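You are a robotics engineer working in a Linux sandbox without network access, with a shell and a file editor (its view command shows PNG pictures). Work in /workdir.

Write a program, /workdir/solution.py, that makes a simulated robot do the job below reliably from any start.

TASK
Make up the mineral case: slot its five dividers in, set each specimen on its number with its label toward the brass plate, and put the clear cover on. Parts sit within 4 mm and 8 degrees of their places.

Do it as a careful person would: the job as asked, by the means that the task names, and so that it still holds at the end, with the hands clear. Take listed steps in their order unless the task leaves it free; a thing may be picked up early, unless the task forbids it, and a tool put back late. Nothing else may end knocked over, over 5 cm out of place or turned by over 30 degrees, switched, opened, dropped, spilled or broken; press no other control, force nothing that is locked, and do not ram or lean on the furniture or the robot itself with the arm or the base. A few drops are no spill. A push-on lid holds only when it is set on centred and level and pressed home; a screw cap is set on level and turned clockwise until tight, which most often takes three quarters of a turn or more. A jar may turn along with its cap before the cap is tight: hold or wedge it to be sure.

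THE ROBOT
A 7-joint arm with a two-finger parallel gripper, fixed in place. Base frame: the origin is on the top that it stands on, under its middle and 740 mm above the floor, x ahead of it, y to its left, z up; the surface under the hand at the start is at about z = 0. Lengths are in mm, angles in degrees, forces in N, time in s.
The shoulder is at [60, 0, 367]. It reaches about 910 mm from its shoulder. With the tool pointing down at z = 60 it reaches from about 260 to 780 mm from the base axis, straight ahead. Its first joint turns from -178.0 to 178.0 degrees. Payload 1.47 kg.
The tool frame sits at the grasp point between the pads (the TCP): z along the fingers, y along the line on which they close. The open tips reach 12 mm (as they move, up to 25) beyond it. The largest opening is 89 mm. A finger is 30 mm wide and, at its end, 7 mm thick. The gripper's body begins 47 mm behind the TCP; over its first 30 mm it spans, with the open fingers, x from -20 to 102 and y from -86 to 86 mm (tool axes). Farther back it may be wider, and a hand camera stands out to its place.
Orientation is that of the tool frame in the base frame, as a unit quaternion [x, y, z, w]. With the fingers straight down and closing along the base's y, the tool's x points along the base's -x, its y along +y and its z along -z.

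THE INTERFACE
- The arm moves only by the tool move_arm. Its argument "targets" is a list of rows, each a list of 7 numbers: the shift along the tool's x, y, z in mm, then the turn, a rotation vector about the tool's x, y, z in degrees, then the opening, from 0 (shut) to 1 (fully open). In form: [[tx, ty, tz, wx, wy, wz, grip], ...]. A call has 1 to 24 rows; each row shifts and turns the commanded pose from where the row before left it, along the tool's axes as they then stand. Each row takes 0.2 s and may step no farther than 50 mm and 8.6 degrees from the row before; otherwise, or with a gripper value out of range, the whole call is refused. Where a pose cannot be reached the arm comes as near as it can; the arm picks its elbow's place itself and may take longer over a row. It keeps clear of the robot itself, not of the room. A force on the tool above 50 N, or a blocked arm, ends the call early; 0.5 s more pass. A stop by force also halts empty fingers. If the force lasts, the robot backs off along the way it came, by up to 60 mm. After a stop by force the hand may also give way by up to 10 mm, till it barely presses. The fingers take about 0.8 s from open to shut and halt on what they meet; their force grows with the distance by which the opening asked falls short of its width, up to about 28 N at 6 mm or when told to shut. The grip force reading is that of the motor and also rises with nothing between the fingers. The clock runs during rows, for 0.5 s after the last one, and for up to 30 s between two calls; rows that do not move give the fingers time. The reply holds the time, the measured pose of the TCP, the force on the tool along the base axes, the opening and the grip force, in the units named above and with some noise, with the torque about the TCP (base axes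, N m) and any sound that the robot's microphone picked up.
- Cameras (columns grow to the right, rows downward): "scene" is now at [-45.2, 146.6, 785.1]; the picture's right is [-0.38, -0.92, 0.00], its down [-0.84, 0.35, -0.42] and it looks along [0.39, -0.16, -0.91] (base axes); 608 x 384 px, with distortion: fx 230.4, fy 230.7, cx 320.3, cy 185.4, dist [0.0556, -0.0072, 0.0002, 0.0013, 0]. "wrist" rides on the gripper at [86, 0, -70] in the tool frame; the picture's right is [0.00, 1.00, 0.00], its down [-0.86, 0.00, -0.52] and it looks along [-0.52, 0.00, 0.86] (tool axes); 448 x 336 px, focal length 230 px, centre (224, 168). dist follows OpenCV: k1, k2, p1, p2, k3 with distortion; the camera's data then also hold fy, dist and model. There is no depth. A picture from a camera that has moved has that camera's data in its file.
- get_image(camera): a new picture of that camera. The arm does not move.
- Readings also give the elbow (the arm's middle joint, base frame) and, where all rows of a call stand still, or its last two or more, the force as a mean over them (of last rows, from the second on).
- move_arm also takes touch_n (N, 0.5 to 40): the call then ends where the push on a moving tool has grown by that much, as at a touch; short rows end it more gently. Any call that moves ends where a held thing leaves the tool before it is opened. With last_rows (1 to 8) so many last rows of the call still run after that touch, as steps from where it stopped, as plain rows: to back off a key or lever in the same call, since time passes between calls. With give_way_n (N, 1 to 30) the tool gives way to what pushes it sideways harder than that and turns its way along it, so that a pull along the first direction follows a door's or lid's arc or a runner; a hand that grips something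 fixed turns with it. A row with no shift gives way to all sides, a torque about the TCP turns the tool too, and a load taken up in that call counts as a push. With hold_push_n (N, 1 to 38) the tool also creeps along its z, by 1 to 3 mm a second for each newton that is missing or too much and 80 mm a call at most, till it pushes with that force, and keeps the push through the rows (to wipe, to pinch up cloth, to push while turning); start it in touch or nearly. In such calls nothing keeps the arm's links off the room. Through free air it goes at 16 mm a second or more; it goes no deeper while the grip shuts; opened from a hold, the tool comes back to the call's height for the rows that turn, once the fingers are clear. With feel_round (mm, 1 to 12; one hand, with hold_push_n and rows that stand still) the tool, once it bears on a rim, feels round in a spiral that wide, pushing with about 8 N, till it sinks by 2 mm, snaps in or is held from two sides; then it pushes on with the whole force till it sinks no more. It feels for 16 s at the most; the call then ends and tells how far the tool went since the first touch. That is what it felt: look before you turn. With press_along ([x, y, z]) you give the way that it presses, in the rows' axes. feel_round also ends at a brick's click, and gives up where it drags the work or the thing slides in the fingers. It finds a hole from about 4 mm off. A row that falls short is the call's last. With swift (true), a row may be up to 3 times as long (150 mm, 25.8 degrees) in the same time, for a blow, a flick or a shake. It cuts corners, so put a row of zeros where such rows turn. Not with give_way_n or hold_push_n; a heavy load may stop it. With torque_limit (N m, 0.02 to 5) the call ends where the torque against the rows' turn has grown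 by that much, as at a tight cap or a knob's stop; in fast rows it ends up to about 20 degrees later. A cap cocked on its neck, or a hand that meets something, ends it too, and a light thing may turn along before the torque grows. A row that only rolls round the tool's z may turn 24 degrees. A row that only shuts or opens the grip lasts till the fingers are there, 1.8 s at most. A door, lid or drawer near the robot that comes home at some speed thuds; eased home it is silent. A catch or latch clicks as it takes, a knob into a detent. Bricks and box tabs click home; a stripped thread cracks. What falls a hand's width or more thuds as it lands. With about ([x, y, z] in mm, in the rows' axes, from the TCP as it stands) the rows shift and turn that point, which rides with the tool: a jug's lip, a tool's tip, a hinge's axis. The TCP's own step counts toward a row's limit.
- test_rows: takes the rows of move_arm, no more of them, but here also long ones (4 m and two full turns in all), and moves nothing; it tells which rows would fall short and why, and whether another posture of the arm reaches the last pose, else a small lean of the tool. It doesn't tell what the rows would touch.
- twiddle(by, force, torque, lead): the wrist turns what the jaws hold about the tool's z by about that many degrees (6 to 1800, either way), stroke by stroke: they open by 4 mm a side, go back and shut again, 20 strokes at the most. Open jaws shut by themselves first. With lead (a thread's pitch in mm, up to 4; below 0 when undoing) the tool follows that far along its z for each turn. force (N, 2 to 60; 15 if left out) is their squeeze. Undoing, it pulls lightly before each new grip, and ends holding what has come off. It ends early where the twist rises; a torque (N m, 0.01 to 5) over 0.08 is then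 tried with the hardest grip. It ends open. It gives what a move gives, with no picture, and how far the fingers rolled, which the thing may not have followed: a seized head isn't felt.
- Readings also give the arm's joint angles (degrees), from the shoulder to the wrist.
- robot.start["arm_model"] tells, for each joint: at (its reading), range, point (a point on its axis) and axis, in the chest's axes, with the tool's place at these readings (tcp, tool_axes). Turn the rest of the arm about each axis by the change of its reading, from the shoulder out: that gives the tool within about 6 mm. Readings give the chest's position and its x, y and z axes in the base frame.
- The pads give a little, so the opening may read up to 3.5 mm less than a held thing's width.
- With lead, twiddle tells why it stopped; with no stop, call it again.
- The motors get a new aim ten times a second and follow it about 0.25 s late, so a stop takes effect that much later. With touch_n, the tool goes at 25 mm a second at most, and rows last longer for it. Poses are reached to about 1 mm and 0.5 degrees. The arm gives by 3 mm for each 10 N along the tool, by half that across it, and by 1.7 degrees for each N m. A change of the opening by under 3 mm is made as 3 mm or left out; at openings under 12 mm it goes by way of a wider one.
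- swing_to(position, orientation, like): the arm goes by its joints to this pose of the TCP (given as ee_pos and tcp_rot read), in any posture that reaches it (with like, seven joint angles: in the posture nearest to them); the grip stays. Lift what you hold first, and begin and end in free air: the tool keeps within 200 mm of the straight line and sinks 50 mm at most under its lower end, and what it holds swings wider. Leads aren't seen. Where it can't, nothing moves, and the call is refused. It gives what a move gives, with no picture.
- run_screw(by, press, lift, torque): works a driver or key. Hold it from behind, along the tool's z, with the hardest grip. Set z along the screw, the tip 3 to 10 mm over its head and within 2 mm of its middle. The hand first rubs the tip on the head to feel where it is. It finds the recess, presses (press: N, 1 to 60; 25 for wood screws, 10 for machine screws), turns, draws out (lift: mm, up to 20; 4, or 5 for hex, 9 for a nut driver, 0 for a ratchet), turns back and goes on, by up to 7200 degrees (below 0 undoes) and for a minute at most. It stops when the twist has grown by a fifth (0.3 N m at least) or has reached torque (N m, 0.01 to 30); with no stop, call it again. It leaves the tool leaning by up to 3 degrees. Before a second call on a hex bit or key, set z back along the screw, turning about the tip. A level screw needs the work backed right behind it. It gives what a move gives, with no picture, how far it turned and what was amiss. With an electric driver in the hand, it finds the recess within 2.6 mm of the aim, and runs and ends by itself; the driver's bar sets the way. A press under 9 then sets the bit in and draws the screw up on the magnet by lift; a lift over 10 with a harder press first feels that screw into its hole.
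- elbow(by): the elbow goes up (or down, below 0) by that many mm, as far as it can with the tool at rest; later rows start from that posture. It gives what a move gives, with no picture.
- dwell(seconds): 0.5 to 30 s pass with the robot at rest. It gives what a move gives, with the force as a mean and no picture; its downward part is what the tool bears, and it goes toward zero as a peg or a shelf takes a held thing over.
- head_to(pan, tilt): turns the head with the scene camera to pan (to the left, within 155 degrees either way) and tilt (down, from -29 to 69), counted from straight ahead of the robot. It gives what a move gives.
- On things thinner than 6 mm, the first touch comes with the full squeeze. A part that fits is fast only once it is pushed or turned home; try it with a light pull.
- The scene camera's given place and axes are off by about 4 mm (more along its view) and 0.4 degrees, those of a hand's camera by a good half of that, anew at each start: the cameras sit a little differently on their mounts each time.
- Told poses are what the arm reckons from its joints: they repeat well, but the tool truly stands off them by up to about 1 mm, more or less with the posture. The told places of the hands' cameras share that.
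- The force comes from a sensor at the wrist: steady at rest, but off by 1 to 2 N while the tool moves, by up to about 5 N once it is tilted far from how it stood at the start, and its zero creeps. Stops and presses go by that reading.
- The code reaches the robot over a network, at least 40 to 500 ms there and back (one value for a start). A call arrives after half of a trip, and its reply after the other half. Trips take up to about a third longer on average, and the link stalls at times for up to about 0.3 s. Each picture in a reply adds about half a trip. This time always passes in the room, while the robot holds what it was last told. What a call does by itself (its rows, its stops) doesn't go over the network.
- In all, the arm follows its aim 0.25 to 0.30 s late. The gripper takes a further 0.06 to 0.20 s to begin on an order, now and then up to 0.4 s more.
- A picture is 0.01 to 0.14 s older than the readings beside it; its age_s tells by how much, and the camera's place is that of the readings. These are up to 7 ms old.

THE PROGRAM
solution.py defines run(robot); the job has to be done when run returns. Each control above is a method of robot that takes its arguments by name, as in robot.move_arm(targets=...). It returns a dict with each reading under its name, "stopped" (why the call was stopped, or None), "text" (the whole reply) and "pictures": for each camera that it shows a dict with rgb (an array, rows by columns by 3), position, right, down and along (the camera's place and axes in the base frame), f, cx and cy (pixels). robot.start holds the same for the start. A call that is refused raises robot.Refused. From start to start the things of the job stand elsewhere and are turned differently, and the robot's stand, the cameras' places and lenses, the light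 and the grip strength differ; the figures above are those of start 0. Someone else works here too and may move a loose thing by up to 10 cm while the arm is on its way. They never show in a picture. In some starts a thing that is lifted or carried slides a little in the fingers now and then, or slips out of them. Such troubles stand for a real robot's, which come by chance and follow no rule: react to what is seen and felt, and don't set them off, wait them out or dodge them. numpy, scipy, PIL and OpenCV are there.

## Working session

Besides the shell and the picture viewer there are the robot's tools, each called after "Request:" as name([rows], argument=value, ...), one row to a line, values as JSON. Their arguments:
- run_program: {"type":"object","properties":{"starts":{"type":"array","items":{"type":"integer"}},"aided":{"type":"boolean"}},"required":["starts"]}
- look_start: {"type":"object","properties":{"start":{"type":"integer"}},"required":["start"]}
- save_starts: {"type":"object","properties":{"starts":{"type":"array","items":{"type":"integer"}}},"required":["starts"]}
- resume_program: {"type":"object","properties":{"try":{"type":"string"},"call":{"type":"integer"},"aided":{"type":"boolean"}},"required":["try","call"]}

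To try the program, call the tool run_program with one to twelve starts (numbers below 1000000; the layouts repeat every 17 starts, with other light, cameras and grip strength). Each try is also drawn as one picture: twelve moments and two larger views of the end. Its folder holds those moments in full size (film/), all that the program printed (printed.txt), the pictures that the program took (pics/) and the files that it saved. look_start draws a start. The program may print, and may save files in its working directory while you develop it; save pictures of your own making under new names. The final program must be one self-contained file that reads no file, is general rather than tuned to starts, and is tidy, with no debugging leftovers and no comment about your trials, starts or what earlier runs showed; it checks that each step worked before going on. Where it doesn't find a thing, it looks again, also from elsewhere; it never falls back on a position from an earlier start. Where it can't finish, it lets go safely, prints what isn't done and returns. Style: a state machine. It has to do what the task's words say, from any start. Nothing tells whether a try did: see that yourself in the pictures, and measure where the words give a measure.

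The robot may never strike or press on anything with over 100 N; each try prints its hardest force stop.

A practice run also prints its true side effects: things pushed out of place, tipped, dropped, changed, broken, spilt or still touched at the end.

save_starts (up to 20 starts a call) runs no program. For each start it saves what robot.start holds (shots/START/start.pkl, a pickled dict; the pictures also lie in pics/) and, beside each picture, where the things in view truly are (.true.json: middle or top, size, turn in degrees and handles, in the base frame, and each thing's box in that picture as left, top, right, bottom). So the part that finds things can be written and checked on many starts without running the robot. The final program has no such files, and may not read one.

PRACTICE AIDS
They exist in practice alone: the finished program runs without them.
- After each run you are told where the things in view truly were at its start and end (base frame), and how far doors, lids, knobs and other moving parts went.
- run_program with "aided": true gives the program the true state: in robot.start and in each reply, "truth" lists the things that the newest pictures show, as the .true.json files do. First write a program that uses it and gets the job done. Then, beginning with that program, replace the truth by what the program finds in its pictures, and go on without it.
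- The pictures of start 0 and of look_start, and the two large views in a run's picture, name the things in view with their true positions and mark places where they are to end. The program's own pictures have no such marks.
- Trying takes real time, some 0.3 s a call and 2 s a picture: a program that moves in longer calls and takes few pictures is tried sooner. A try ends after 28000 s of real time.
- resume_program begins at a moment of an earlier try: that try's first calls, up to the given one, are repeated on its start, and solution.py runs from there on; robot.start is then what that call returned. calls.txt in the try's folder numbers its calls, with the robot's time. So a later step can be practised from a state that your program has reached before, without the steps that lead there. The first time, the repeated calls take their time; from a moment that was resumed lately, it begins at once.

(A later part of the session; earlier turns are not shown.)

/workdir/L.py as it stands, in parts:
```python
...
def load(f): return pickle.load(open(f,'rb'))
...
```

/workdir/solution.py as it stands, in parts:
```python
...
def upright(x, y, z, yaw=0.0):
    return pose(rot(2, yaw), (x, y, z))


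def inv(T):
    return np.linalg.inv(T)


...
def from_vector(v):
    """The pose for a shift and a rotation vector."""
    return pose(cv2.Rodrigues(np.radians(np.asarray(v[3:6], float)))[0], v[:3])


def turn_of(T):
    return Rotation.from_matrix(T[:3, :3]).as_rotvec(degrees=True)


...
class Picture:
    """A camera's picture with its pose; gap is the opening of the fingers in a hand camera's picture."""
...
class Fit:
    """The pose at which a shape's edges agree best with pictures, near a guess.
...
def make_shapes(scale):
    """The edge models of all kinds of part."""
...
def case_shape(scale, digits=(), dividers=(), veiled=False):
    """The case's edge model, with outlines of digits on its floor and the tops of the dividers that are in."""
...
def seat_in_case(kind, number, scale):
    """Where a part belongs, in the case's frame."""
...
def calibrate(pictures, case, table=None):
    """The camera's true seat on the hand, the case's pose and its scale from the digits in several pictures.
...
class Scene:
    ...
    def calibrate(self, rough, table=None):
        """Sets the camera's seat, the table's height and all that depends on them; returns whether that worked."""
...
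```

View /workdir/view/p236.png

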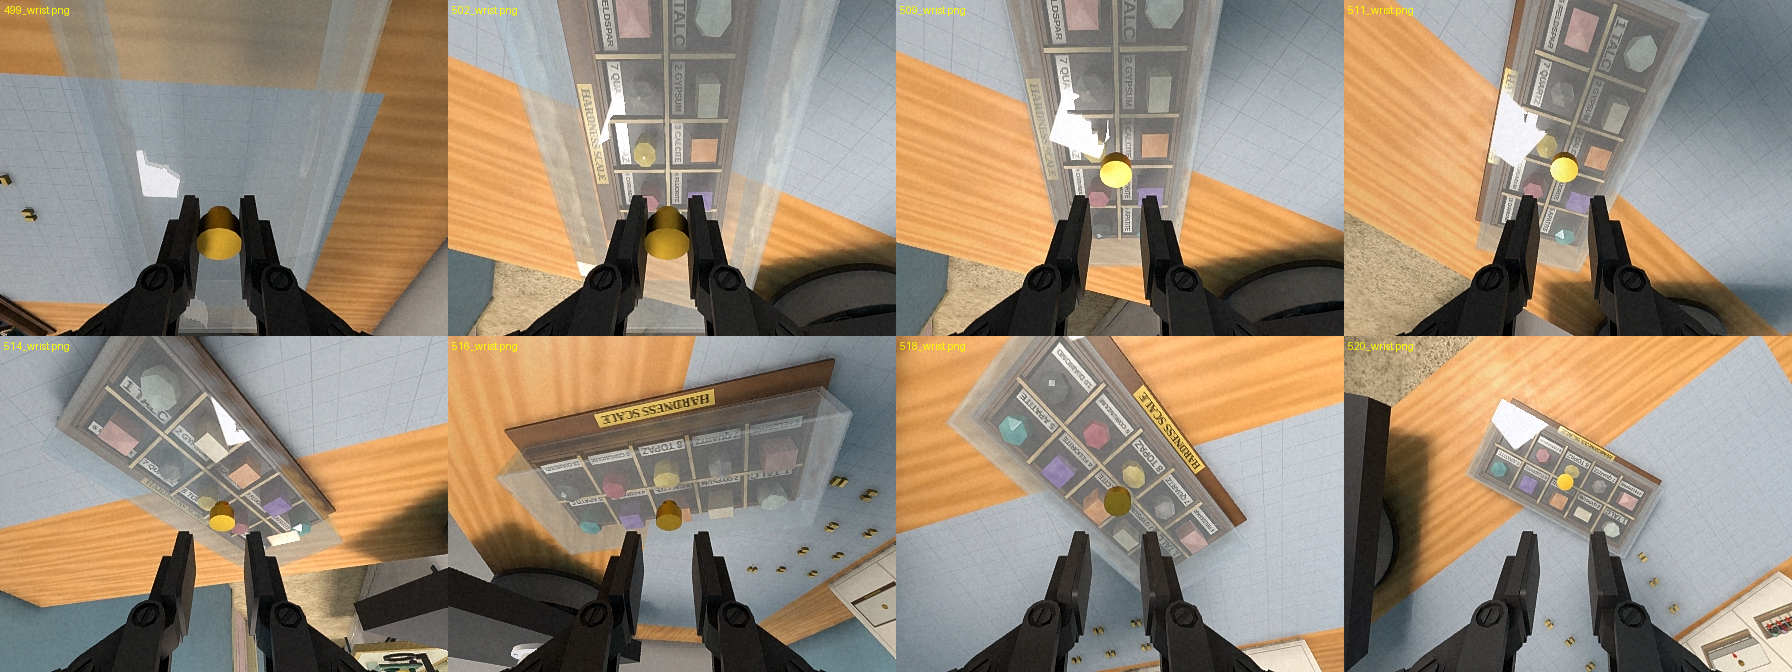

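```bash
cd /workdir && sed -n '/^def seat_in_case/,/^def /p' solution.py | head -30; cat > covm.py <<'EOF'
import sys,glob,json
import numpy as np
from PIL import Image
from scipy.optimize import minimize
import final_047 as S
def measure(d,x,y,z,yaw):
    fs=sorted(glob.glob(d+'/pics/*wrist.png'),key=lambda s:int(s.split('/')[-1].split('_')[0]))[-5:]
    pics=[]
    for f in fs:
        data=json.load(open(f[:-3]+'json')); data['rgb']=np.array(Image.open(f).convert('RGB'))
        pics.append(S.Picture(data,gap=32))
    best=None
    for sc in (0.97,0.98,0.99,1.0,1.01,1.02,1.03):
        T=S.upright(x,y,z-15,yaw)
        c=S.Fit(S.case_shape(sc,veiled=True),T,pics,(2,2,2,.3,.3,1))
        k=S.Fit(S.make_shapes(sc)['cover'],c.T@S.seat_in_case('cover',0,sc),pics,(3,3,3,2,2,3))
        if best is None or c.quality+k.quality>best[0]: best=(c.quality+k.quality,sc,c,k)
    _,sc,c,k=best
    off=S.inv(c.T@S.seat_in_case('cover',0,sc))@k.T
    print(d[-8:],'scale',sc,'q %.2f %.2f'%(c.quality,k.quality),'cover off',np.round(off[:3,3],1),'turn',np.round(S.turn_of(off),1))
if __name__=='__main__':
    for line in sys.stdin:
        d,*v=line.split(); measure('runs/'+d,*map(float,v))
EOF
python3 covm.py <<'EOF'
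047_start228 316 30 11 -145
047_start229 285 -138 6 -169
047_start230 368 -221 11 167
047_start231 338 60 9 -137
047_start232 202 283 12 -83
047_start233 203 221 14 -82
047_start234 301 -155 8 -53
047_start235 216 -142 13 -122
047_start236 374 159 8 162
047_start237 243 273 7 -87.5
047_start238 230 26 15 -93
047_start239 263 -207 8 -89
EOF
```

```text
def seat_in_case(kind, number, scale):
    """Where a part belongs, in the case's frame."""
    if kind == 'short':
        return upright((number - 1.5) * PITCH * scale, 0, FLOOR, 90)
    if kind == 'specimen':
        return upright((number % 5 - 2) * PITCH * scale, (0.5 - number // 5) * PITCH * scale, FLOOR)
    return upright(0, 0, FLOOR)


# ---------------------------------------------------------------- finding things

MAT = (-450, -170, 450, 170)


def find_bench(pictures):
start228 scale 1.02 q 0.37 0.50 cover off [-1.8 -3.  -2.2] turn [2.  0.6 0.1]
start229 scale 1.01 q 0.43 0.62 cover off [-1.2 -1.2 -0.6] turn [-2.1 -0.8  0.5]
start230 scale 0.99 q 0.40 0.47 cover off [-0.4 -2.7  0.3] turn [-0.6 -0.1  0.3]
start231 scale 0.98 q 0.43 0.53 cover off [-0.7 -0.5  0.1] turn [ 0.4  0.1 -0. ]
start232 scale 0.97 q 0.44 0.52 cover off [-5.6 -1.8 -6.6] turn [0.1 0.1 0. ]
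start233 scale 1.0 q 0.42 0.64 cover off [-0.7 -1.6 -2.6] turn [-2.2 -0.2 -0. ]
start234 scale 0.98 q 0.42 0.46 cover off [ 4.9 -0.1  2.1] turn [1.7 0.1 0. ]
start235 scale 1.0 q 0.37 0.48 cover off [-2.9 -0.8  1.2] turn [-2.9  0.2 -0.1]
start236 scale 1.02 q 0.44 0.47 cover off [-2.  -2.7 -3.4] turn [-1.4  0.2  0.3]
start237 scale 0.99 q 0.37 0.51 cover off [ 0.8 -0.1  0.9] turn [-1.   0.1 -0.3]
start238 scale 0.99 q 0.41 0.68 cover off [ 0.6 -1.  -4.8] turn [-2.5 -0.   0.1]
start239 scale 0.99 q 0.46 0.63 cover off [-0.2  0.5  1. ] turn [ 0.  -0.8  0.2]
```

```bash
cd /workdir && sed -n '/    def review/,$p' solution.py
```

```text
    def review(self):
        """Looks at the case from several sides, and more closely at any new part that isn't clearly in its seat."""
        scene, self.part = self.scene, None
        pictures = list(filter(scene.follow_case, scene.look_around(apply(scene.case, WALL_TOP * UP), 230, 4)))
        if len(pictures) < 2:
            pictures = []
            scene.find_case()
        for part in [part for part in scene.seated() if not part.checked]:
            if not scene.in_seat(part, pictures):
                top = apply(scene.seat(part), part.slabs()[0][1][2] * UP)
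                closer = scene.look_around(top, CLOSE_UP[part.kind], 3)
                if scene.in_seat(part, list(filter(scene.follow_case, closer))) is False:
                    scene.forget(part)
                    self.hints = [top]
                    raise Setback(f'{part} is not in its seat')
            part.checked = True
        return self.choose

    def recover(self):
        """After a setback: gets the hand clear and takes up the job again at the right point."""
        arm, scene, part = self.arm, self.scene, self.part
        if self.holding():
            arm.line(raised(arm.T, max(0, self.room.table + CARRY_HEIGHT - part.lowest(arm.T @ inv(self.hold)))))
            return self.stand_up if part.fallen else self.carry
        if arm.grip == 0:
            arm.open_to(loosened(arm.gap))
        if part is not None:
            below = np.r_[arm.T[:2, 3], self.room.table]
            self.hints = list(np.linspace(below, part.T[:3, 3], int(apart(part.T, arm.T) / 200 + 1.5))[::-1])
            part.T = part.T if self.hold is None else pose(p=below)
            scene.forget(part)
        self.hold = scene.load = self.part = None
        arm.line(backed(arm.T, np.clip(self.room.table + 100 - arm.T[2, 3], 0, 70)))
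        if scene.case is None:
            return self.survey_case if scene.room_pictures else self.survey_room
        return self.retrieve if scene.missing() else self.choose

    def retrieve(self):
        """Looks for lost parts where they were last known to be and around there; farther after a search in vain."""
        scene, rings = self.scene, min(2, 1 + self.vain_searches)
        scene.expect_anything(True)
        self.arm.open_to(FULL_OPENING)
        around = [100 * ring * rot(2, yaw)[:, 0] for ring in range(1, rings + 1) for yaw in range(0, 360, 90 // ring)]
        for part in scene.lost[:]:
            spots = [part.T[:3, 3], *self.hints[::-1], *filter(self.room.on_bench, part.T[:3, 3] + around)]
            while spots and part in scene.lost:
                scene.retrieve(part, spots.pop(0))
        scene.expect_anything(False)
        return self.search if scene.missing() else self.choose

    def pick_up(self):
        """Takes hold of a fallen part and lifts it."""
        arm, part = self.arm, self.part
        part.failures += 1
        for other in self.scene.seated(part.kind):
            other.checked = other.checked and apart(other.T, part.T) > 2 * PITCH
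        self.plan = plan_to_right(self.room, part, arm.q)
        if self.plan is None:
            return self.drag
        grip, (_, at, *lift) = self.plan.grip, self.plan.take.poses
        part.shunned.append(grip)
        arm.open_to(grip.opening)
        if not arm.travel(self.room, self.plan.take.q):
            return self.choose
        if not arm.feel(backed(at, 14), 3):
            arm.feel(backed(at, -3.5 * by_edges(part, grip)), 2.5, 1.0)
        if (inv(at) @ arm.T)[2, 3] < -3:
            raise Setback('the fingers met something')
        self.shut(may_turn=by_edges(part, grip))
        part.shunned.pop()
        self.lift(lift)
        return self.tip_over if can_tip(part, grip) and arm.gap > 5 else self.stand_up

    def drag(self):
        """Draws a fallen divider away from what leaves no room for a finger beside it."""
        arm, plan = self.arm, plan_to_drag(self.room, self.part, self.arm.q)
        if plan is None and self.can_make_room(self.part):
            return self.approach
        arm.open_to(0)
        if plan is None or not arm.travel(self.room, plan.take.q):
            self.part.failures += 2
            raise Setback('there is no way to take hold of it')
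        _, at, there, _ = plan.take.poses
        if not arm.feel(backed(at, 17), 3) and arm.feel(backed(at, -6), 2.5, 1.0):
            arm.go(shifted(arm.T, there[:3, 3] - at[:3, 3]), 2.0, 2.0, hold_push_n=4)
        arm.line(raised(arm.T, STAND_OFF))
        return self.recover

    def tip_over(self):
        """Lets a divider that is held by its edges tip flat onto the lower finger, so as to hold it by its faces."""
        arm, part = self.arm, self.part
        choices = tipping_postures(self.room, part, self.hold, arm.q)[:12:3]
        if any(arm.travel(self.room, q, self.scene.load) for q in choices):
            arm.open_to(DIVIDER_HEIGHT + 5)
            arm.wait(0.5)
            arm.open_to(0)
        if 1 < arm.gap < 6:
            self.plan.grip = Grip(self.plan.grip.place, 180 * (self.hold[0, 0] > 0), 0, 1, 2 * DIVIDER_HALF, 0)
            self.hold, self.held_gap = self.plan.grip.T, arm.gap
        return self.stand_up

    def stand_up(self):
        """Sets a fallen part down on a free spot, as upright as the grip allows, to look at it afresh there."""
        arm, scene, part, grip = self.arm, self.scene, self.part, self.plan.grip
        if not self.holding():
            raise Setback('it has left the fingers')
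        for at in resting_poses(self.room, part, grip.T, grip, arm.T, arm.q):
            if arm.travel(self.room, reach_to_set(self.room, part, at, grip.T, grip, arm.q).q, scene.load):
                break
        else:
            return self.give_up
        above = arm.T
        if not arm.feel(raised(at @ grip.T, 12), 3):
            arm.feel(raised(at @ grip.T, -8), 2.5, 1.0)
        if not self.holding():
            raise Setback('it has left the fingers')
        for gap in (grip.release, 0, grip.release) if grip.width < 5 else (grip.width + 14,):
            arm.open_to(gap)
        part.T, self.hold, scene.load = at, None, None
        arm.line(backed(arm.T, 40), 10)
        arm.line(raised(arm.T, above[2, 3] + 30 - arm.T[2, 3]))
        return self.recover

    def finish(self):
        """Takes the hand well clear of the case."""
        self.scene.look(self.scene.case[:3, 3], 380)
        print('The case is made up.')
        return None

    def give_up(self):
        """Sets down whatever is in the fingers, and takes the hand up."""
        arm, start = self.arm, self.arm.T
        if self.holding():
            arm.feel(raised(start, self.room.table - 3 - (start @ inv(self.hold))[2, 3]), 3)
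        arm.open_to(arm.gap + 10)
        arm.line(raised(start, max(0, self.room.table + 100 - start[2, 3])))
        return self.report

    def report(self):
        """Says what is left to do."""
        left = {kind: WANTED[kind] - len(self.scene.seated(kind)) for kind in ORDER}
        names = {'short': 'short dividers', 'long': 'long divider', 'specimen': 'specimens', 'cover': 'cover'}
        print('Not done:', ', '.join(f'{names[kind]} ({count} not in place)' for kind, count in left.items() if count)
              or 'the last check')
        return None


def run(robot):
    Job(robot).run()
```

```bash
cd /workdir && sed -n '/^class Arm/,/^class Job/p' solution.py | sed -n 1,330p
```

```text
class Arm:
    """The robot's arm with its latest readings."""

    def __init__(self, robot):
        self.robot = robot
        self.mount = np.eye(4)
        self.grip = 1.0
        self.read(robot.start)

    def read(self, reply, expected=None):
        """Takes in a reply. aim is the pose that the arm is thought to be holding, about which it sticks and slips."""
        self.T = pose(Rotation.from_quat(reply['tcp_rot']).as_matrix(), reply['ee_pos'])
        self.q = np.array(reply['joint angles'], float)
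        self.gap = float(reply['finger_gap'])
        self.stopped = reply['stopped']
        self.aim = self.T if expected is None or self.stopped else between(self.T, expected, 0.5)

    def picture(self):
        return Picture(self.robot.get_image(camera='wrist')['pictures']['wrist'], self.mount, self.gap)

    def head_picture(self, pan):
        self.read(self.robot.head_to(pan=pan, tilt=60), self.aim)
        return Picture(self.robot.get_image(camera='scene')['pictures']['scene'])

    def swing(self, q, halvings=2):
        """Goes straight in the joints to a posture, in shorter legs if need be; False if the robot refuses."""
        T, halfway = tool_pose(q), (self.q + q) / 2
        if bulges(self.q, q):
            return self.swing(halfway, halvings) and self.swing(q, halvings)
        try:
            self.read(self.robot.swing_to(position=T[:3, 3].tolist(), like=q.tolist(),
                                          orientation=Rotation.from_matrix(T[:3, :3]).as_quat().tolist()))
        except self.robot.Refused:
            return halvings > 0 and self.swing(halfway, halvings - 1) and self.swing(q, halvings - 1)
        if self.stopped:
            raise Setback(self.stopped)
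        return True

    def travel(self, room, goal, load=None):
        """Goes to a posture by a free way; False if there is none."""
        for variant in range(2):
            way = room.route(self.q, goal, self.gap, load, variant)
            if way is None:
                return False
            if all(self.swing(q) for q in way):
                return True
        return False

    def rows(self, T, step, turn):
        """Rows that lead straight to T."""
        move = inv(self.aim) @ T
        spin = turn_of(move)
        count = int(np.ceil(max(np.linalg.norm(move[:3, 3]) / step, np.linalg.norm(spin) / turn, 1e-3)))
        back = Rotation.from_rotvec(-np.outer(np.arange(count) / count, spin), degrees=True)
        return [[*shift, *(spin / count).tolist(), self.grip] for shift in back.apply(move[:3, 3] / count).tolist()]

    def go(self, T, step, turn, **options):
        rows, start = self.rows(T, step, turn), self.aim
        for first in range(0, len(rows), 24):
            reply = self.robot.move_arm(targets=rows[first:first + 24], **options)
            self.read(reply, between(start, T, min(1, (first + 24) / len(rows))))
            if self.stopped:
                break

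    def feel(self, T, force, step=4.0):
        """Goes straight towards T until the push grows by force; returns whether it met something."""
        self.go(T, step, 2.0, touch_n=force)
        return bool(self.stopped)

    def line(self, T, step=20.0):
        """Goes straight to T."""
        self.go(T, step, 5.0)
        if self.stopped:
            raise Setback(self.stopped)

    def wait(self, seconds):
        self.read(self.robot.dwell(seconds=seconds), self.aim)

    def open_to(self, gap):
        self.grip = float(np.clip(gap / FULL_OPENING, 0, 1))
        self.read(self.robot.move_arm(targets=[[0, 0, 0, 0, 0, 0, self.grip]]), self.aim)


# ---------------------------------------------------------------- knowing where things are

WANTED = {'long': 1, 'specimen': 10, 'cover': 1, 'short': 4}
LEAST_SCORE = {'long': 0.55, 'specimen': 0.35, 'cover': 0.55, 'short': 0.47}
LEAST_QUALITY = {'long': 0.42, 'specimen': 0.4, 'cover': 0.38, 'short': 0.42, 'case': 0.35}
CLOSE_UP = {'long': 220, 'specimen': 185, 'cover': 240, 'short': 190}      # from how far each is looked at closely
TURN_DOUBT = {'long': 0.4, 'specimen': 2.0, 'cover': 0.4, 'short': 0.8, 'case': 0.4}    # degrees to a millimetre


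class Scene:
    """What is known of the room, the case and the parts, and the ways of looking for them."""

    def __init__(self, arm):
        self.arm = arm
        start = arm.robot.start['pictures']
        self.first_pictures = [Picture(start['scene']), Picture(start['wrist'], gap=arm.gap)]
        self.room = Room(find_bench(self.first_pictures)[1])
        self.expect_anything(True)
        self.scale, self.shapes = 1.0, make_shapes(1.0)
        self.case, self.case_origin, self.digits = None, None, []
        self.room_pictures, self.case_pictures = [], []
        self.parts, self.lost = [], []
        self.overviews, self.proposals, self.rejected, self.tried = [], [], [], []
        self.load = None

    def expect_anything(self, unknown):
        """While parts are unaccounted for, the hand keeps above the height of the tallest."""
        self.room.things.pop('unknown', None)
        if unknown:
            self.room.things['unknown'] = [Box(self.room.bench, (-700, -500, -50), (700, 500, KNOB_TOP - 8))]

    def place(self, part, T):
        part.T = T
        self.room.things[part] = part.boxes()

    def forget(self, part):
        self.room.things.pop(part, None)
        if part in self.parts:
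            self.parts.remove(part)
            self.lost.append(part)

    def seated(self, *kinds):
        return [part for part in self.parts if part.seated and part.kind in (kinds or WANTED)]

    def missing(self):
        return [kind for kind, count in WANTED.items() if sum(part.kind == kind for part in self.parts) < count]

    def seat(self, part):
        return self.case @ seat_in_case(part.kind, part.number, self.scale)

    def place_case(self, T):
        for part in self.parts:
            if part.seated:
                self.place(part, T @ inv(self.case) @ part.T)
        self.case = T
        slabs = self.scale * np.array([slab(PLINTH, 0, FLOOR)] + wall_slabs())
        self.room.things['case'] = [Box(T, *bulk) for bulk in slabs]

    def hiders(self, *subjects):
        boxes = [PLATE, COLUMN, self.room.leaflet]
        for name, more in self.room.things.items():
            if name not in (*subjects, 'unknown') and getattr(name, 'kind', None) != 'cover':
                boxes += more
        return boxes

    def fit(self, part, pictures, doubt, guess=None):
        """Fits a part that stands level, within about doubt millimetres of where it is thought to be."""
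        spread = (doubt, doubt, 0.25, 0, 0, doubt * TURN_DOUBT[part.kind])
        guess = part.T if guess is None else guess
        near = [box for box in self.hiders(part) if box.distance(guess[:3, 3]) < 200]
        fit = Fit(self.shapes[part.kind], guess, pictures, spread, hiders=near)
        fit.T = upright(*fit.T[:2, 3], guess[2, 3], yaw_of(fit.T))
        fit.good = fit.quality > LEAST_QUALITY[part.kind] and fit.count >= 14
        return fit

    def follow_case(self, picture, held=None, at=None):
        """Corrects the case's pose by a picture; returns False if the picture shows that it is not there.

        held is a part in the hand, and at its pose.
        """
        dividers = self.seated(*HALF_LENGTH)
        veiled = any(part.kind == 'cover' and (part.seated or part is held) for part in self.parts)
        shape = case_shape(self.scale, self.digits, dividers, veiled)
        hiders = self.hiders('case', *dividers) + (held.boxes(at) if held and not veiled else [])
        near, far = (Fit(shape, self.case, [picture], (doubt, doubt, 0.15, 0, 0, 0.3 * doubt), hiders=hiders)
                     for doubt in (0.6, 4.0))
        fit = far if far.quality > near.quality + 0.05 else near
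        if fit.count < 25:
            return True
        if fit.quality > 0.4:
            self.place_case(upright(*fit.T[:2, 3], self.case[2, 3], yaw_of(fit.T)))
        return fit.quality > 0.4

    def find_case(self):
        """Looks for the case around where it was."""
        for distance in (300, 400, 480):
            picture = self.look(apply(self.case, (0, 0, FLOOR)), distance)
            rough = picture and self.spot_case([picture])
            if rough is not None:
                self.place_case(rough)
                picture = self.look(apply(self.case, (0, 0, FLOOR)), 220)
                if picture is not None and self.follow_case(picture):
                    self.case_origin = self.case
                    return
        raise Setback('the case is gone')

    def in_seat(self, part, pictures):
        """Whether pictures show a part down in its seat, and not perched; None if they don't show enough of it."""
        shape = self.shapes['label' if part.kind == 'specimen' else part.kind]
        seat, hiders, turn = self.seat(part), self.hiders(part), TURN_DOUBT[part.kind]
        fit = pictures and Fit(shape, seat, pictures, (1, 1, 0.3, 0, 0, turn), hiders=hiders)
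        if not fit or fit.count < 10:
            return None
        rivals = [Fit(shape, seat @ T, pictures, (1.5, 1.5, 1, turn, turn, turn), hiders=hiders)
                  for T in part.perches()]
        perched = max(rival.quality * (rival.count > fit.count / 2 and not lies_at(rival.T, seat)) for rival in rivals)
        names = {clear_best(likeness(picture, fit.T, self.scale)) for picture in pictures if part.kind == 'specimen'}
        if fit.quality < max(0.47, perched - 0.07) or np.abs(fit.move[:2]).max() > 3.3:
            return False
        return None if names == {None} else part.kind != 'specimen' or part.number in names

    def look(self, target, distance, leans=(25, 10, 40, -10), yaws=range(0, 360, 20)):
        """A picture of a point from about this distance; None if the hand can't get there."""
        for farther, tries in ((1, leans), (1.25, (25, 5, 45, -15, -35, 65))):
            views = viewpoints(self.room, np.asarray(target), distance * farther, self.arm.gap, tries, yaws, self.arm.q)
            for _, q in views[:2] + views[2:14:3]:
                if self.arm.travel(self.room, q, self.load):
                    return self.arm.picture()
        return None

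    def look_around(self, target, distance, count):
        """Pictures of a point from up to this many directions that lie well apart."""
        target, pictures, leans, yaws = np.asarray(target), [], (5, 25, 45, -15), range(0, 360, 30)
        views = viewpoints(self.room, target, distance, self.arm.gap, leans, yaws, self.arm.q)
        if len(views) < 2 * count:
            views += viewpoints(self.room, target, 1.3 * distance, self.arm.gap, (*leans, 65, -35), yaws, self.arm.q)

        def merit(view):
            cost, q = view
            sight = unit((tool_pose(q) @ CAMERA_IN_TOOL)[:3, 3] - target)
            novelty = min([np.linalg.norm(sight - unit(picture.eye - target)) for picture in pictures] + [0.55])
            return 20 * novelty - cost / 2 - np.abs(q - self.arm.q).max() / 100

        while views and len(pictures) < count:
            views.sort(key=merit)
            if self.arm.travel(self.room, views.pop()[1], self.load):
                pictures.append(self.arm.picture())
        return pictures

    def overview(self, target, distance):
        picture = self.look(target, distance)
        if picture is not None:
            self.overviews.append(picture)
        return picture

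    def measure_room(self):
        """Finds the bench with its walls and the leaflet, from the middle outward."""
        room, self.overviews = self.room, []
        self.overview(apply(room.bench, (0, -20, 0)), 470)
        room.bench = find_bench(self.first_pictures + self.overviews)[1]
        fit_room(room, self.overviews or self.first_pictures)
        room.slack = 25.0
        for side in (-330, 330):
            self.overview(apply(room.bench, (side, -10, 0)), 470)
        if not self.overviews or fit_room(room, self.overviews) < 0.17:
            self.first_pictures += self.overviews + [self.arm.head_picture(pan) for pan in (-60, 0, 60)]
            room.bench, room.slack = find_bench(self.first_pictures)[1], 45.0
            raise Setback('the mat is not where it seemed to be')
        room.slack, self.room_pictures = 0.0, self.overviews[:]
        self.expect_anything(True)

    def spot_case(self, pictures):
        """The case's rough pose in any of these pictures, or None."""
        fits = []
        for picture in pictures:
            for _, T in candidates('case', self.room, picture)[:2]:
                for guess in [T @ upright(0, shift, 0, other_way) for other_way in (0, 180) for shift in (-6, 6)]:
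                    if self.case is None or abs(wrap(yaw_of(guess) - yaw_of(self.case))) < 90:
                        fit = Fit(self.shapes['case'], guess, [picture], (4, 4, 0, 0, 0, 1.5), hiders=(PLATE, COLUMN))
                        digits = len(digit_spots(picture, fit.T)) if fit.quality > 0.3 else 0
                        fits.append((fit.quality * min(1, fit.count / 60) + digits / 40, fit.T))
        score, T = max(fits, key=lambda fit: fit[0], default=(0, None))
        return T if score > LEAST_QUALITY['case'] else None

    def measure_case(self):
        """Looks at the empty case from all sides, which also tells how the camera sits on the hand."""
        rough = self.spot_case(self.overviews)
        while rough is None and (target := self.least_seen(330)) is not None:
            rough = self.spot_case(filter(None, [self.overview(target, 330)]))
        self.case_pictures, self.tried = [], []
        if rough is None:
            raise Setback('the case is not to be seen')
        middle, heading = apply(rough, (0, 0, FLOOR)), yaw_of(rough)
        for turn, distance, leans in ((90, 200, (0, 12, -15)), (0, 240, (28, 15, 40)), (270, 200, (28, 12, 40)),
                                      (180, 240, (0, 15, -15))):
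            picture = self.look(middle, distance, leans, heading + turn + np.array([0, -20, 20, -40, 40]))
            if picture is not None:
                self.case_pictures.append(picture)
        if not (self.case_pictures and len(digit_spots(self.case_pictures[-1], rough)) > 2 and self.calibrate(rough)):
            self.overviews = []
            self.overview(middle, 400)
            raise Setback('the numbers in the case are not clear')

    def calibrate(self, rough, table=None):
        """Sets the camera's seat, the table's height and all that depends on them; returns whether that worked."""
        found = calibrate(self.case_pictures + self.room_pictures, rough, table)
        if found is None or found[3] > 0.2:
            return False
        self.arm.mount, self.case_origin, self.scale, _ = found
        close_views = [picture for part in self.parts for picture in part.pictures]
        for picture in self.room_pictures + self.case_pictures + self.overviews + close_views:
            picture.mount = self.arm.mount
        self.room.bench[2, 3] = self.case_origin[2, 3]
        fit_room(self.room, self.room_pictures)
        self.room.reset_snags()
        self.shapes = make_shapes(self.scale)
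        self.digits = digit_outlines(self.case_pictures, self.case_origin, self.scale)
        self.place_case(self.case_origin)
        for part in self.parts:
            part.T[2, 3] = self.room.table
            self.place(part, self.fit(part, part.pictures, 1.0).T)
        return True

    def is_taken(self, part):
        """Whether a part would stand inside the case or another part."""
        length, width = np.maximum(2 * np.array(part.slabs()[0][1][:2]) - 7, 1)
        points = plane_grid(raised(part.T, 3), length, width, 4)
        boxes = [boxes[0] for name, boxes in self.room.things.items() if name not in (part, 'unknown')]
        inside = np.array([box.distance(points) < 1.5 for box in boxes]).any(0)
        return inside.mean() > (0.3 if part.kind in HALF_LENGTH else 0.02) or not self.room.on_bench(part.T[:3, 3], 5)

    def propose(self, picture):
        """Notes the places where a picture seems to show parts of the kinds that are missing."""
        for kind in self.missing():
            for score, T in candidates(kind, self.room, picture)[:25]:
                part = Part(kind, T)
                if score < LEAST_SCORE[kind] or (kind != 'cover' and self.is_taken(part)):
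                    continue
                guesses = [T @ upright(0, 0, 0, yaw) for yaw in range(0, 180, 4)] if kind == 'cover' else [T]
                if kind == 'specimen':
                    guesses.append(T @ upright(0, 2 * LABEL_Y, 0, 180))
                fit = max((self.fit(part, [picture], 4 if kind == 'cover' else 2.5, guess) for guess in guesses),
                          key=lambda fit: fit.quality * min(1, fit.count / 45))
                if fit.quality > LEAST_QUALITY[kind] - 0.06:
                    part.T = fit.T
                    self.proposals.append((score + fit.quality, part))
```

```bash
cd /workdir && head -50 runs/047_start232/calls.txt | tr '\n' ';'; ls runs/047_start232/pics | head -50 | tr '\n' ' '; grep -n "def calibrate\|def adjust\|def fit_mount\|least_squares" solution.py
```

```text
1 3.6 s swing_to;2 4.1 s get_image;3 8.2 s swing_to;4 8.7 s get_image;5 11.7 s swing_to;6 13.4 s swing_to;7 13.9 s get_image;8 23.0 s swing_to;9 23.5 s get_image;10 25.9 s swing_to;11 26.4 s get_image;12 34.3 s swing_to;13 35.5 s swing_to;14 35.9 s get_image;15 38.2 s swing_to;16 38.7 s get_image;17 42.1 s move_arm;18 74.2 s swing_to;19 74.9 s get_image;20 77.1 s swing_to;21 77.5 s get_image;22 79.7 s swing_to;23 80.2 s get_image;24 82.6 s swing_to;25 83.0 s get_image;26 84.8 s swing_to;27 85.3 s get_image;28 87.5 s swing_to;29 87.9 s get_image;30 89.7 s swing_to;31 90.1 s get_image;32 92.1 s swing_to;33 98.2 s swing_to;34 99.6 s swing_to;35 100.0 s get_image;36 102.2 s swing_to;37 102.7 s get_image;38 106.6 s swing_to;39 108.7 s swing_to;40 109.2 s get_image;41 110.9 s swing_to;42 113.6 s swing_to;43 116.2 s swing_to;44 117.8 s swing_to;45 118.3 s get_image;46 120.3 s swing_to;47 120.8 s get_image;48 123.0 s swing_to;49 123.5 s get_image;50 126.8 s swing_to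;000_scene.json 000_scene.png 000_wrist.json 000_wrist.png 002_wrist.json 002_wrist.png 005_wrist.json 005_wrist.png 009_wrist.json 009_wrist.png 012_wrist.json 012_wrist.png 014_wrist.json 014_wrist.png 018_wrist.json 018_wrist.png 020_wrist.json 020_wrist.png 025_wrist.json 025_wrist.png 027_wrist.json 027_wrist.png 030_wrist.json 030_wrist.png 032_wrist.json 032_wrist.png 035_wrist.json 035_wrist.png 037_wrist.json 037_wrist.png 039_wrist.json 039_wrist.png 045_wrist.json 045_wrist.png 047_wrist.json 047_wrist.png 051_wrist.json 051_wrist.png 057_wrist.json 057_wrist.png 060_wrist.json 060_wrist.png 062_wrist.json 062_wrist.png 065_wrist.json 065_wrist.png 067_wrist.json 067_wrist.png 069_wrist.json 069_wrist.png 12:from scipy.optimize import least_squares
1046:def calibrate(pictures, case, table=None):
1068:    x = least_squares(residuals, np.zeros(len(doubt)), loss='soft_l1', x_scale=doubt).x
2011:    def calibrate(self, rough, table=None):
```

```bash
cd /workdir && sed -n 1015,1075p solution.py; cat > covm.py <<'EOF'
import sys,glob,json
import numpy as np
from PIL import Image
import final_047 as S
def load(f,gap):
    data=json.load(open(f[:-3]+'json')); data['rgb']=np.array(Image.open(f).convert('RGB'))
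    return S.Picture(data,gap=gap)
def measure(d,x0,y0,yaw0,x,y,z,yaw):
    fs=sorted(glob.glob(d+'/pics/*wrist.png'),key=lambda s:int(s.split('/')[-1].split('_')[0]))
    early=[load(f,89) for f in fs[1:8]]
    rough=S.upright(x0,y0,z-15,yaw0)@S.upright(0,6,0)
    mount,case0,sc,err=S.calibrate(early[3:]+early[:3],rough,z-15)
    pics=[load(f,32) for f in fs[-6:]]
    for p in pics: p.mount=mount
    T=S.upright(x,y,z-15,yaw)     # true place at the end, from the long divider
    seat=T@S.seat_in_case('cover',0,sc)
    ks=[S.Fit(S.make_shapes(sc)['cover'],seat@S.from_vector(np.array(v,float)),pics,(3,3,3,2,2,3)) for v in ((0,0,0,0,0,0),(0,0,13,0,0,0),(0,0,6,6,0,0),(0,0,6,-6,0,0),(0,0,6,0,3,0),(0,0,6,0,-3,0))]
    k=max(ks,key=lambda k:k.quality)
    off=S.inv(seat)@k.T
    print(d[-8:],'scale %.3f err %.2f'%(sc,err),'q %.2f'%(k.quality),'cover off',np.round(off[:3,3],1),'turn',np.round(S.turn_of(off),1))
if __name__=='__main__':
    for line in sys.stdin:
        d,*v=line.split(); measure('runs/'+d,*map(float,v))
EOF
python3 covm.py <<'EOF'
047_start228 312 36 -145 316 30 11 -145
047_start229 284 -132 -169 285 -138 6 -169
047_start230 369 -215 167 368 -221 11 167
047_start231 334 63 -138 338 60 9 -137
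047_start232 168 282 -83 202 283 12 -83
047_start233 197 220 -82 203 221 14 -82
047_start234 297 -159 -53 301 -155 8 -53
047_start235 211 -139 -122 216 -142 13 -122
047_start236 377 165 161 374 159 8 162
047_start237 236 275 -88 243 273 7 -87.5
047_start238 224 27 -93 230 26 15 -93
047_start239 257 -208 -89 263 -207 8 -89
EOF
```

```text
    _, labels, stats, centres = cv2.connectedComponentsWithStats(((ink > 0.3) | unseen).astype(np.uint8))
    places, area = (centres - (np.array(ink.shape[::-1]) - 1) / 2) * step, stats[:, 4] * step ** 2
    digit_like = (area > 40) & (area < 420) & (stats[:, 2:4].max(1) * step < 36)
    spots = {}
    for index, place in enumerate(DIGITS):
        blobs = np.flatnonzero(digit_like & (np.abs(places - place).max(1) < 15))
        if 1 <= len(blobs) <= (2 if index == 9 else 1) and area[blobs].sum() > 110:
            mask = cv2.dilate(np.isin(labels, blobs).astype(np.uint8), np.ones((7, 7))) > 0
            weight = np.clip((ink / np.percentile(ink[mask], 85) - 0.15) / 0.85, 0, 1) * mask
            centre = (grid * weight[..., None]).sum((0, 1)) / weight.sum()
            if not unseen[mask].any() and np.linalg.norm(apply(inv(case), centre)[:2] - place) < 9:
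                spots[index] = picture.project(centre)
    return spots


def digit_outlines(pictures, case, scale):
    """The outlines of the digits on the case's floor, with the ink to their left."""
    step = 0.25
    grid = plane_grid(raised(case, FLOOR), 224 * scale, 80 * scale, step * scale)
    inks = []
    for picture in pictures:
        uv = picture.project(grid)
        light = picture.sample(picture.rgb.mean(2), uv, method=cv2.INTER_CUBIC)
        paper = cv2.morphologyEx(cv2.GaussianBlur(light, (0, 0), 3), cv2.MORPH_CLOSE, np.ones((45, 45)))
        inks.append(np.ma.array(1 - light / (paper + 1), mask=~picture.shows(uv) | PLATE.hides(picture.eye, grid)))
    ink = np.ma.median(np.ma.stack(inks), axis=0).filled(0)
    contours, _ = cv2.findContours(np.uint8(ink > 0.47 * np.percentile(ink, 97)), cv2.RETR_LIST, cv2.CHAIN_APPROX_NONE)
    return [(cv2.approxPolyDP(contour, 1.4, True)[::-1, 0] - (np.array(ink.shape[::-1]) - 1) / 2) * step
            for contour in contours if 20 < cv2.contourArea(contour) * step ** 2 < 700]


def calibrate(pictures, case, table=None):
    """The camera's true seat on the hand, the case's pose and its scale from the digits in several pictures.

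    table is the table's height if that has been felt. Gives (mount, case, scale, typical miss in pixels).
    """
    views = [(picture, digit_spots(picture, case)) for picture in pictures]
    views = [(picture, list(spots), np.array(list(spots.values()))) for picture, spots in views if len(spots) >= 5]
    if len(views) < 2:
        return None
    digits = np.c_[DIGITS, np.full(10, FLOOR)]
    doubt = np.r_[2.5, 2.5, 4, 0.25, 0.25, 0.25, 20, 20, 8, 5, 0.03, np.tile([0.3] * 3 + [0.03] * 3, len(views))]

    def misses(x):
        points = apply(case @ upright(*x[6:10]), digits * (1 + x[10]))
        return np.concatenate([picture.pixels(apply(inv(picture.told @ from_vector(x[:6]) @ from_vector(own)),
                                                    points[index])) - spots
                               for (picture, index, spots), own in zip(views, x[11:].reshape(-1, 6))]).ravel()

    def residuals(x):
        felt = 0 if table is None else (case[2, 3] + x[8] - table) / 0.3
        return np.r_[misses(x) / 0.08, x / doubt, felt]

    x = least_squares(residuals, np.zeros(len(doubt)), loss='soft_l1', x_scale=doubt).x
    return from_vector(x[:6]), case @ upright(*x[6:10]), 1 + x[10], np.median(np.abs(misses(x)))


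def likeness(picture, T, scale):
    """How like each mineral the specimen at a pose looks, by its label's text and its crystal's colour."""
    grid = plane_grid(T @ pose(p=(0, LABEL_Y * scale, BASE_HEIGHT * scale)), 37.6 * scale, 7.2 * scale, 0.25 * scale)
    uv = picture.project(grid)
start228 scale 1.001 err 0.06 q 0.60 cover off [ 0.  -0.8  0.1] turn [-0.2 -0.2  0.4]
start229 scale 1.001 err 0.04 q 0.69 cover off [-1.8 -1.6  0. ] turn [-0.1  0.5 -0. ]
start230 scale 1.003 err 0.04 q 0.62 cover off [-0.5 -0.7  0.2] turn [0.1 0.1 0.2]
start231 scale 0.988 err 0.06 q 0.63 cover off [-0.6  0.5 -0.1] turn [ 0.1 -0.  -0.4]
start232 scale 1.000 err 0.03 q 0.71 cover off [-0.3 -0.8  0.5] turn [-0.8 -0.  -0.1]
start233 scale 1.001 err 0.04 q 0.75 cover off [-0.8 -0.2 -0.3] turn [0.2 0.1 0.3]
start234 scale 1.000 err 0.06 q 0.56 cover off [0.7 0.1 0.7] turn [-0.4 -0.   0.1]
start235 scale 1.000 err 0.06 q 0.68 cover off [ 1.3 -0.6  0.2] turn [-0.1 -0.4 -0.2]
start236 scale 1.002 err 0.03 q 0.67 cover off [ 0.3 -0.4  0. ] turn [-0.2  0.1 -0.3]
start237 scale 0.999 err 0.06 q 0.63 cover off [ 0.3 -0.5 -0.2] turn [-0.1 -0.1 -0.3]
start238 scale 1.001 err 0.05 q 0.74 cover off [ 0.7  0.4 -0.8] turn [ 0.3 -0.1 -0.2]
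start239 scale 1.000 err 0.05 q 0.76 cover off [ 1.1  0.7 -0.1] turn [ 0.4 -0.3  0.1]
```

```bash
cd /workdir && sed -n '835,1720p;2050,2263p' solution.py | grep -n '#\|"""' | cut -c1-170 | sed 's/^[0-9]*: *//' ; grep -n -i "start [0-9]\|trial\|debug\|earlier run\|TODO\|print(" solution.py
```

```text
"""A loose part: where it stands, where it belongs (its seat's number) and how far it has got."""
self.pictures = []      # close views of it where it stands now
self.checked = False    # whether it has been seen in its seat from several sides
self.fallen = False     # whether it lies otherwise than upright on the bench or in its seat
self.shunned = []       # grips that have not worked
"""The part's bulk as boxes (low, high) in its own frame; the first is the one that it stands on."""
"""Points all round the part, in its own frame."""
"""Poses against its seat in which the part may rest on the rim of that: level, or with one side down."""
"""Where a part belongs, in the case's frame."""
# ---------------------------------------------------------------- finding things
"""The bench's frame from the outline of its mat, which is bluer than the wood around it: (score, pose)."""
"""How far along the bench the leaflet stands, by where its pale paper begins and ends."""
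"""Sets the bench and the leaflet by their edges in pictures; returns the quality of the bench's fit."""
"""A level grid over the part of the bench within reach of the spot that a picture looks at."""
"""Rough poses at which a picture may show a part of a kind, best first: (score, pose)."""
"""Where the centres of the digits on the case's floor lie in a picture: {index: pixel}."""
"""The outlines of the digits on the case's floor, with the ink to their left."""
"""The camera's true seat on the hand, the case's pose and its scale from the digits in several pictures.
"""
"""How like each mineral the specimen at a pose looks, by its label's text and its crystal's colour."""
"""The number (from 0) of the mineral that these likenesses name; None if in doubt."""
"""Whether a divider's bright top runs its whole length and no farther, as far as that can be seen."""
# ---------------------------------------------------------------- choosing views and grips
CARRY_HEIGHT = 58.0     # of a carried part's underside above the table
STAND_OFF = 55.0        # how far the hand waits behind a grip, with the part in view
"""Postures from which the hand camera sees a point from this distance, easiest first: (cost, angles)."""
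"""The opening that lets go of a thing of this width."""
"""A way to hold a part: the tool's pose in the part's frame, the width pinched, and a cost.
"""
"""The ways to hold a part, best first; rough adds some that will do to fetch a specimen from a tight spot."""
"""The ways to hold a fallen part, best first.
"""
"""Whether a divider is held squarely by the middle of its edges."""
"""Whether the hand can go straight through these poses."""
"""The hand's way to a grip or a seat and out again: its poses and the arm's posture at the first."""
"""How to come to a part that stands at a pose, and lift it; None if that can't be done."""
"""How to lower a part, held with the tool at hold in its frame, to a pose; None if that can't be done."""
"""Whether the part can be kept upright on the way, which is in doubt where the forearm has to roll far."""
"""The poses in which a part fits its seat: all but the specimens go in either way round."""
"""The easiest single grip that brings a part from a pose to its seat, or None."""
"""Places on the bench with room to set a part down and take it again, nearest to a pose first."""
"""Free poses on the bench at which a held part can be set down."""
"""Plans that bring a part to free spots on the bench."""
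"""A plan that brings a part to its seat, or else to a spot from which a second grip does; or None."""
"""A plan that brings a fallen part to a free spot on the bench, as upright as may be; or None."""
"""A plan that draws a fallen divider, under the shut fingers, to where there is more room beside it; or None."""
"""Postures over free spots in which the fingers point a little upward, a held divider's top edge uppermost."""
"""How far the cover stays from the robot's plate, the walls and the leaflet as it comes down on the case."""
"""A plan that slides the case, pinched at a wall, to where it has more head room; or None.
"""
# ---------------------------------------------------------------- finding a part that has fallen, in any pose
"""For each of several directions, how clearly an edge of that direction runs through or beside each pixel."""
"""How well a picture bears out short pieces of edge: above zero where it does, zero where they are out of view."""
"""Straight edges near a point on which the pictures agree, as pairs of ends."""
"""The poses of a box in which one of its edges along x lies on a line, flush with either end of it."""
"""How much better a divider's notches show where they should be than at its other edge (from -1 to 1)."""
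"""The colours of a box's broad face that is turned to the camera; None unless much of it is in good view."""
"""How clearly a divider's colour stops at both of its ends (from 0 to 1)."""
"""How well the broad faces look as they should at a pose (about 1 at best): labelled, dark, or tan and notched."""
"""Looks in pictures for a part near a point, lying in any way, by the edges of the box that it stands on."""
"""Which pieces of edge at a pose do not run along other things, whose edges they could be taken for."""
"""Whether the part would lie on something, in nothing, and not just where another divider is."""
"""How well a picture bears out each piece of edge at each of many poses."""
"""Poses that put one of the box's edges on a line in the pictures, best first."""
"""The share of the edges found. Those along other things count for less, unless a divider's ends are clear."""
"""The most convincing pose near any of these guesses, whichever way round: (merit, pose)."""
"""Looks for a specimen that lies face up by its label, which stands out even where the dark base does not."""
"""Also counts how much whiter than the base beside the crystal the label is."""
"""Four edges are more easily matched by chance than those of a box, so their fit counts for less."""
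"""Looks in pictures for the cover near a point, level or not, beginning with its knob."""
"""The cover turned about the point where the pictures agree best on the knob, the likeliest ways first."""
# ---------------------------------------------------------------- moving the arm
"""The most likely of the noted places that is still of interest, or None."""
"""Fits a part in a close view; a specimen in each way that it may be turned, keeping the most convincing."""
"""Looks closely at a part until its label is read or two views agree on it; returns whether it is there."""
"""Takes an inspected part into the list, in place of an older record of the same one."""
"""The poses of the empty seats for a kind of part, by number."""
"""The pose of a part near a point, in whatever way it lies, or None. A likely one is looked at again."""
"""The dividers that stood near a point and that the pictures no longer show there."""
"""Looks around a spot for a lost part, which may be seated, standing or fallen; returns whether it is there."""
"""Takes a lost part back as seated; one that had been put there before needs no further check."""
"""The middle of the largest stretch of bench that no overview has shown well; None if none is left."""
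"""Looks over the bench, again and from nearer, until every part is found; returns whether all are.
"""
# ---------------------------------------------------------------- the job
HOME = {'short': 7.5, 'long': 5.0, 'specimen': 10.5, 'cover': 4.5}      # heights over its seat below which a part is in
# Shifts along the pads' width and the closing line, and turns, that are tried one by one with a part that catches.
# How far a part may sway or slide in the fingers, or settle as they shut on it: along and about the pads' width,
# the closing line and the upright.
2290:                print(f'Setback with {self.part}: {setback}' if self.part else f'Setback: {setback}')
2705:        print('The case is made up.')
2721:        print('Not done:', ', '.join(f'{names[kind]} ({count} not in place)' for kind, count in left.items() if count)
```

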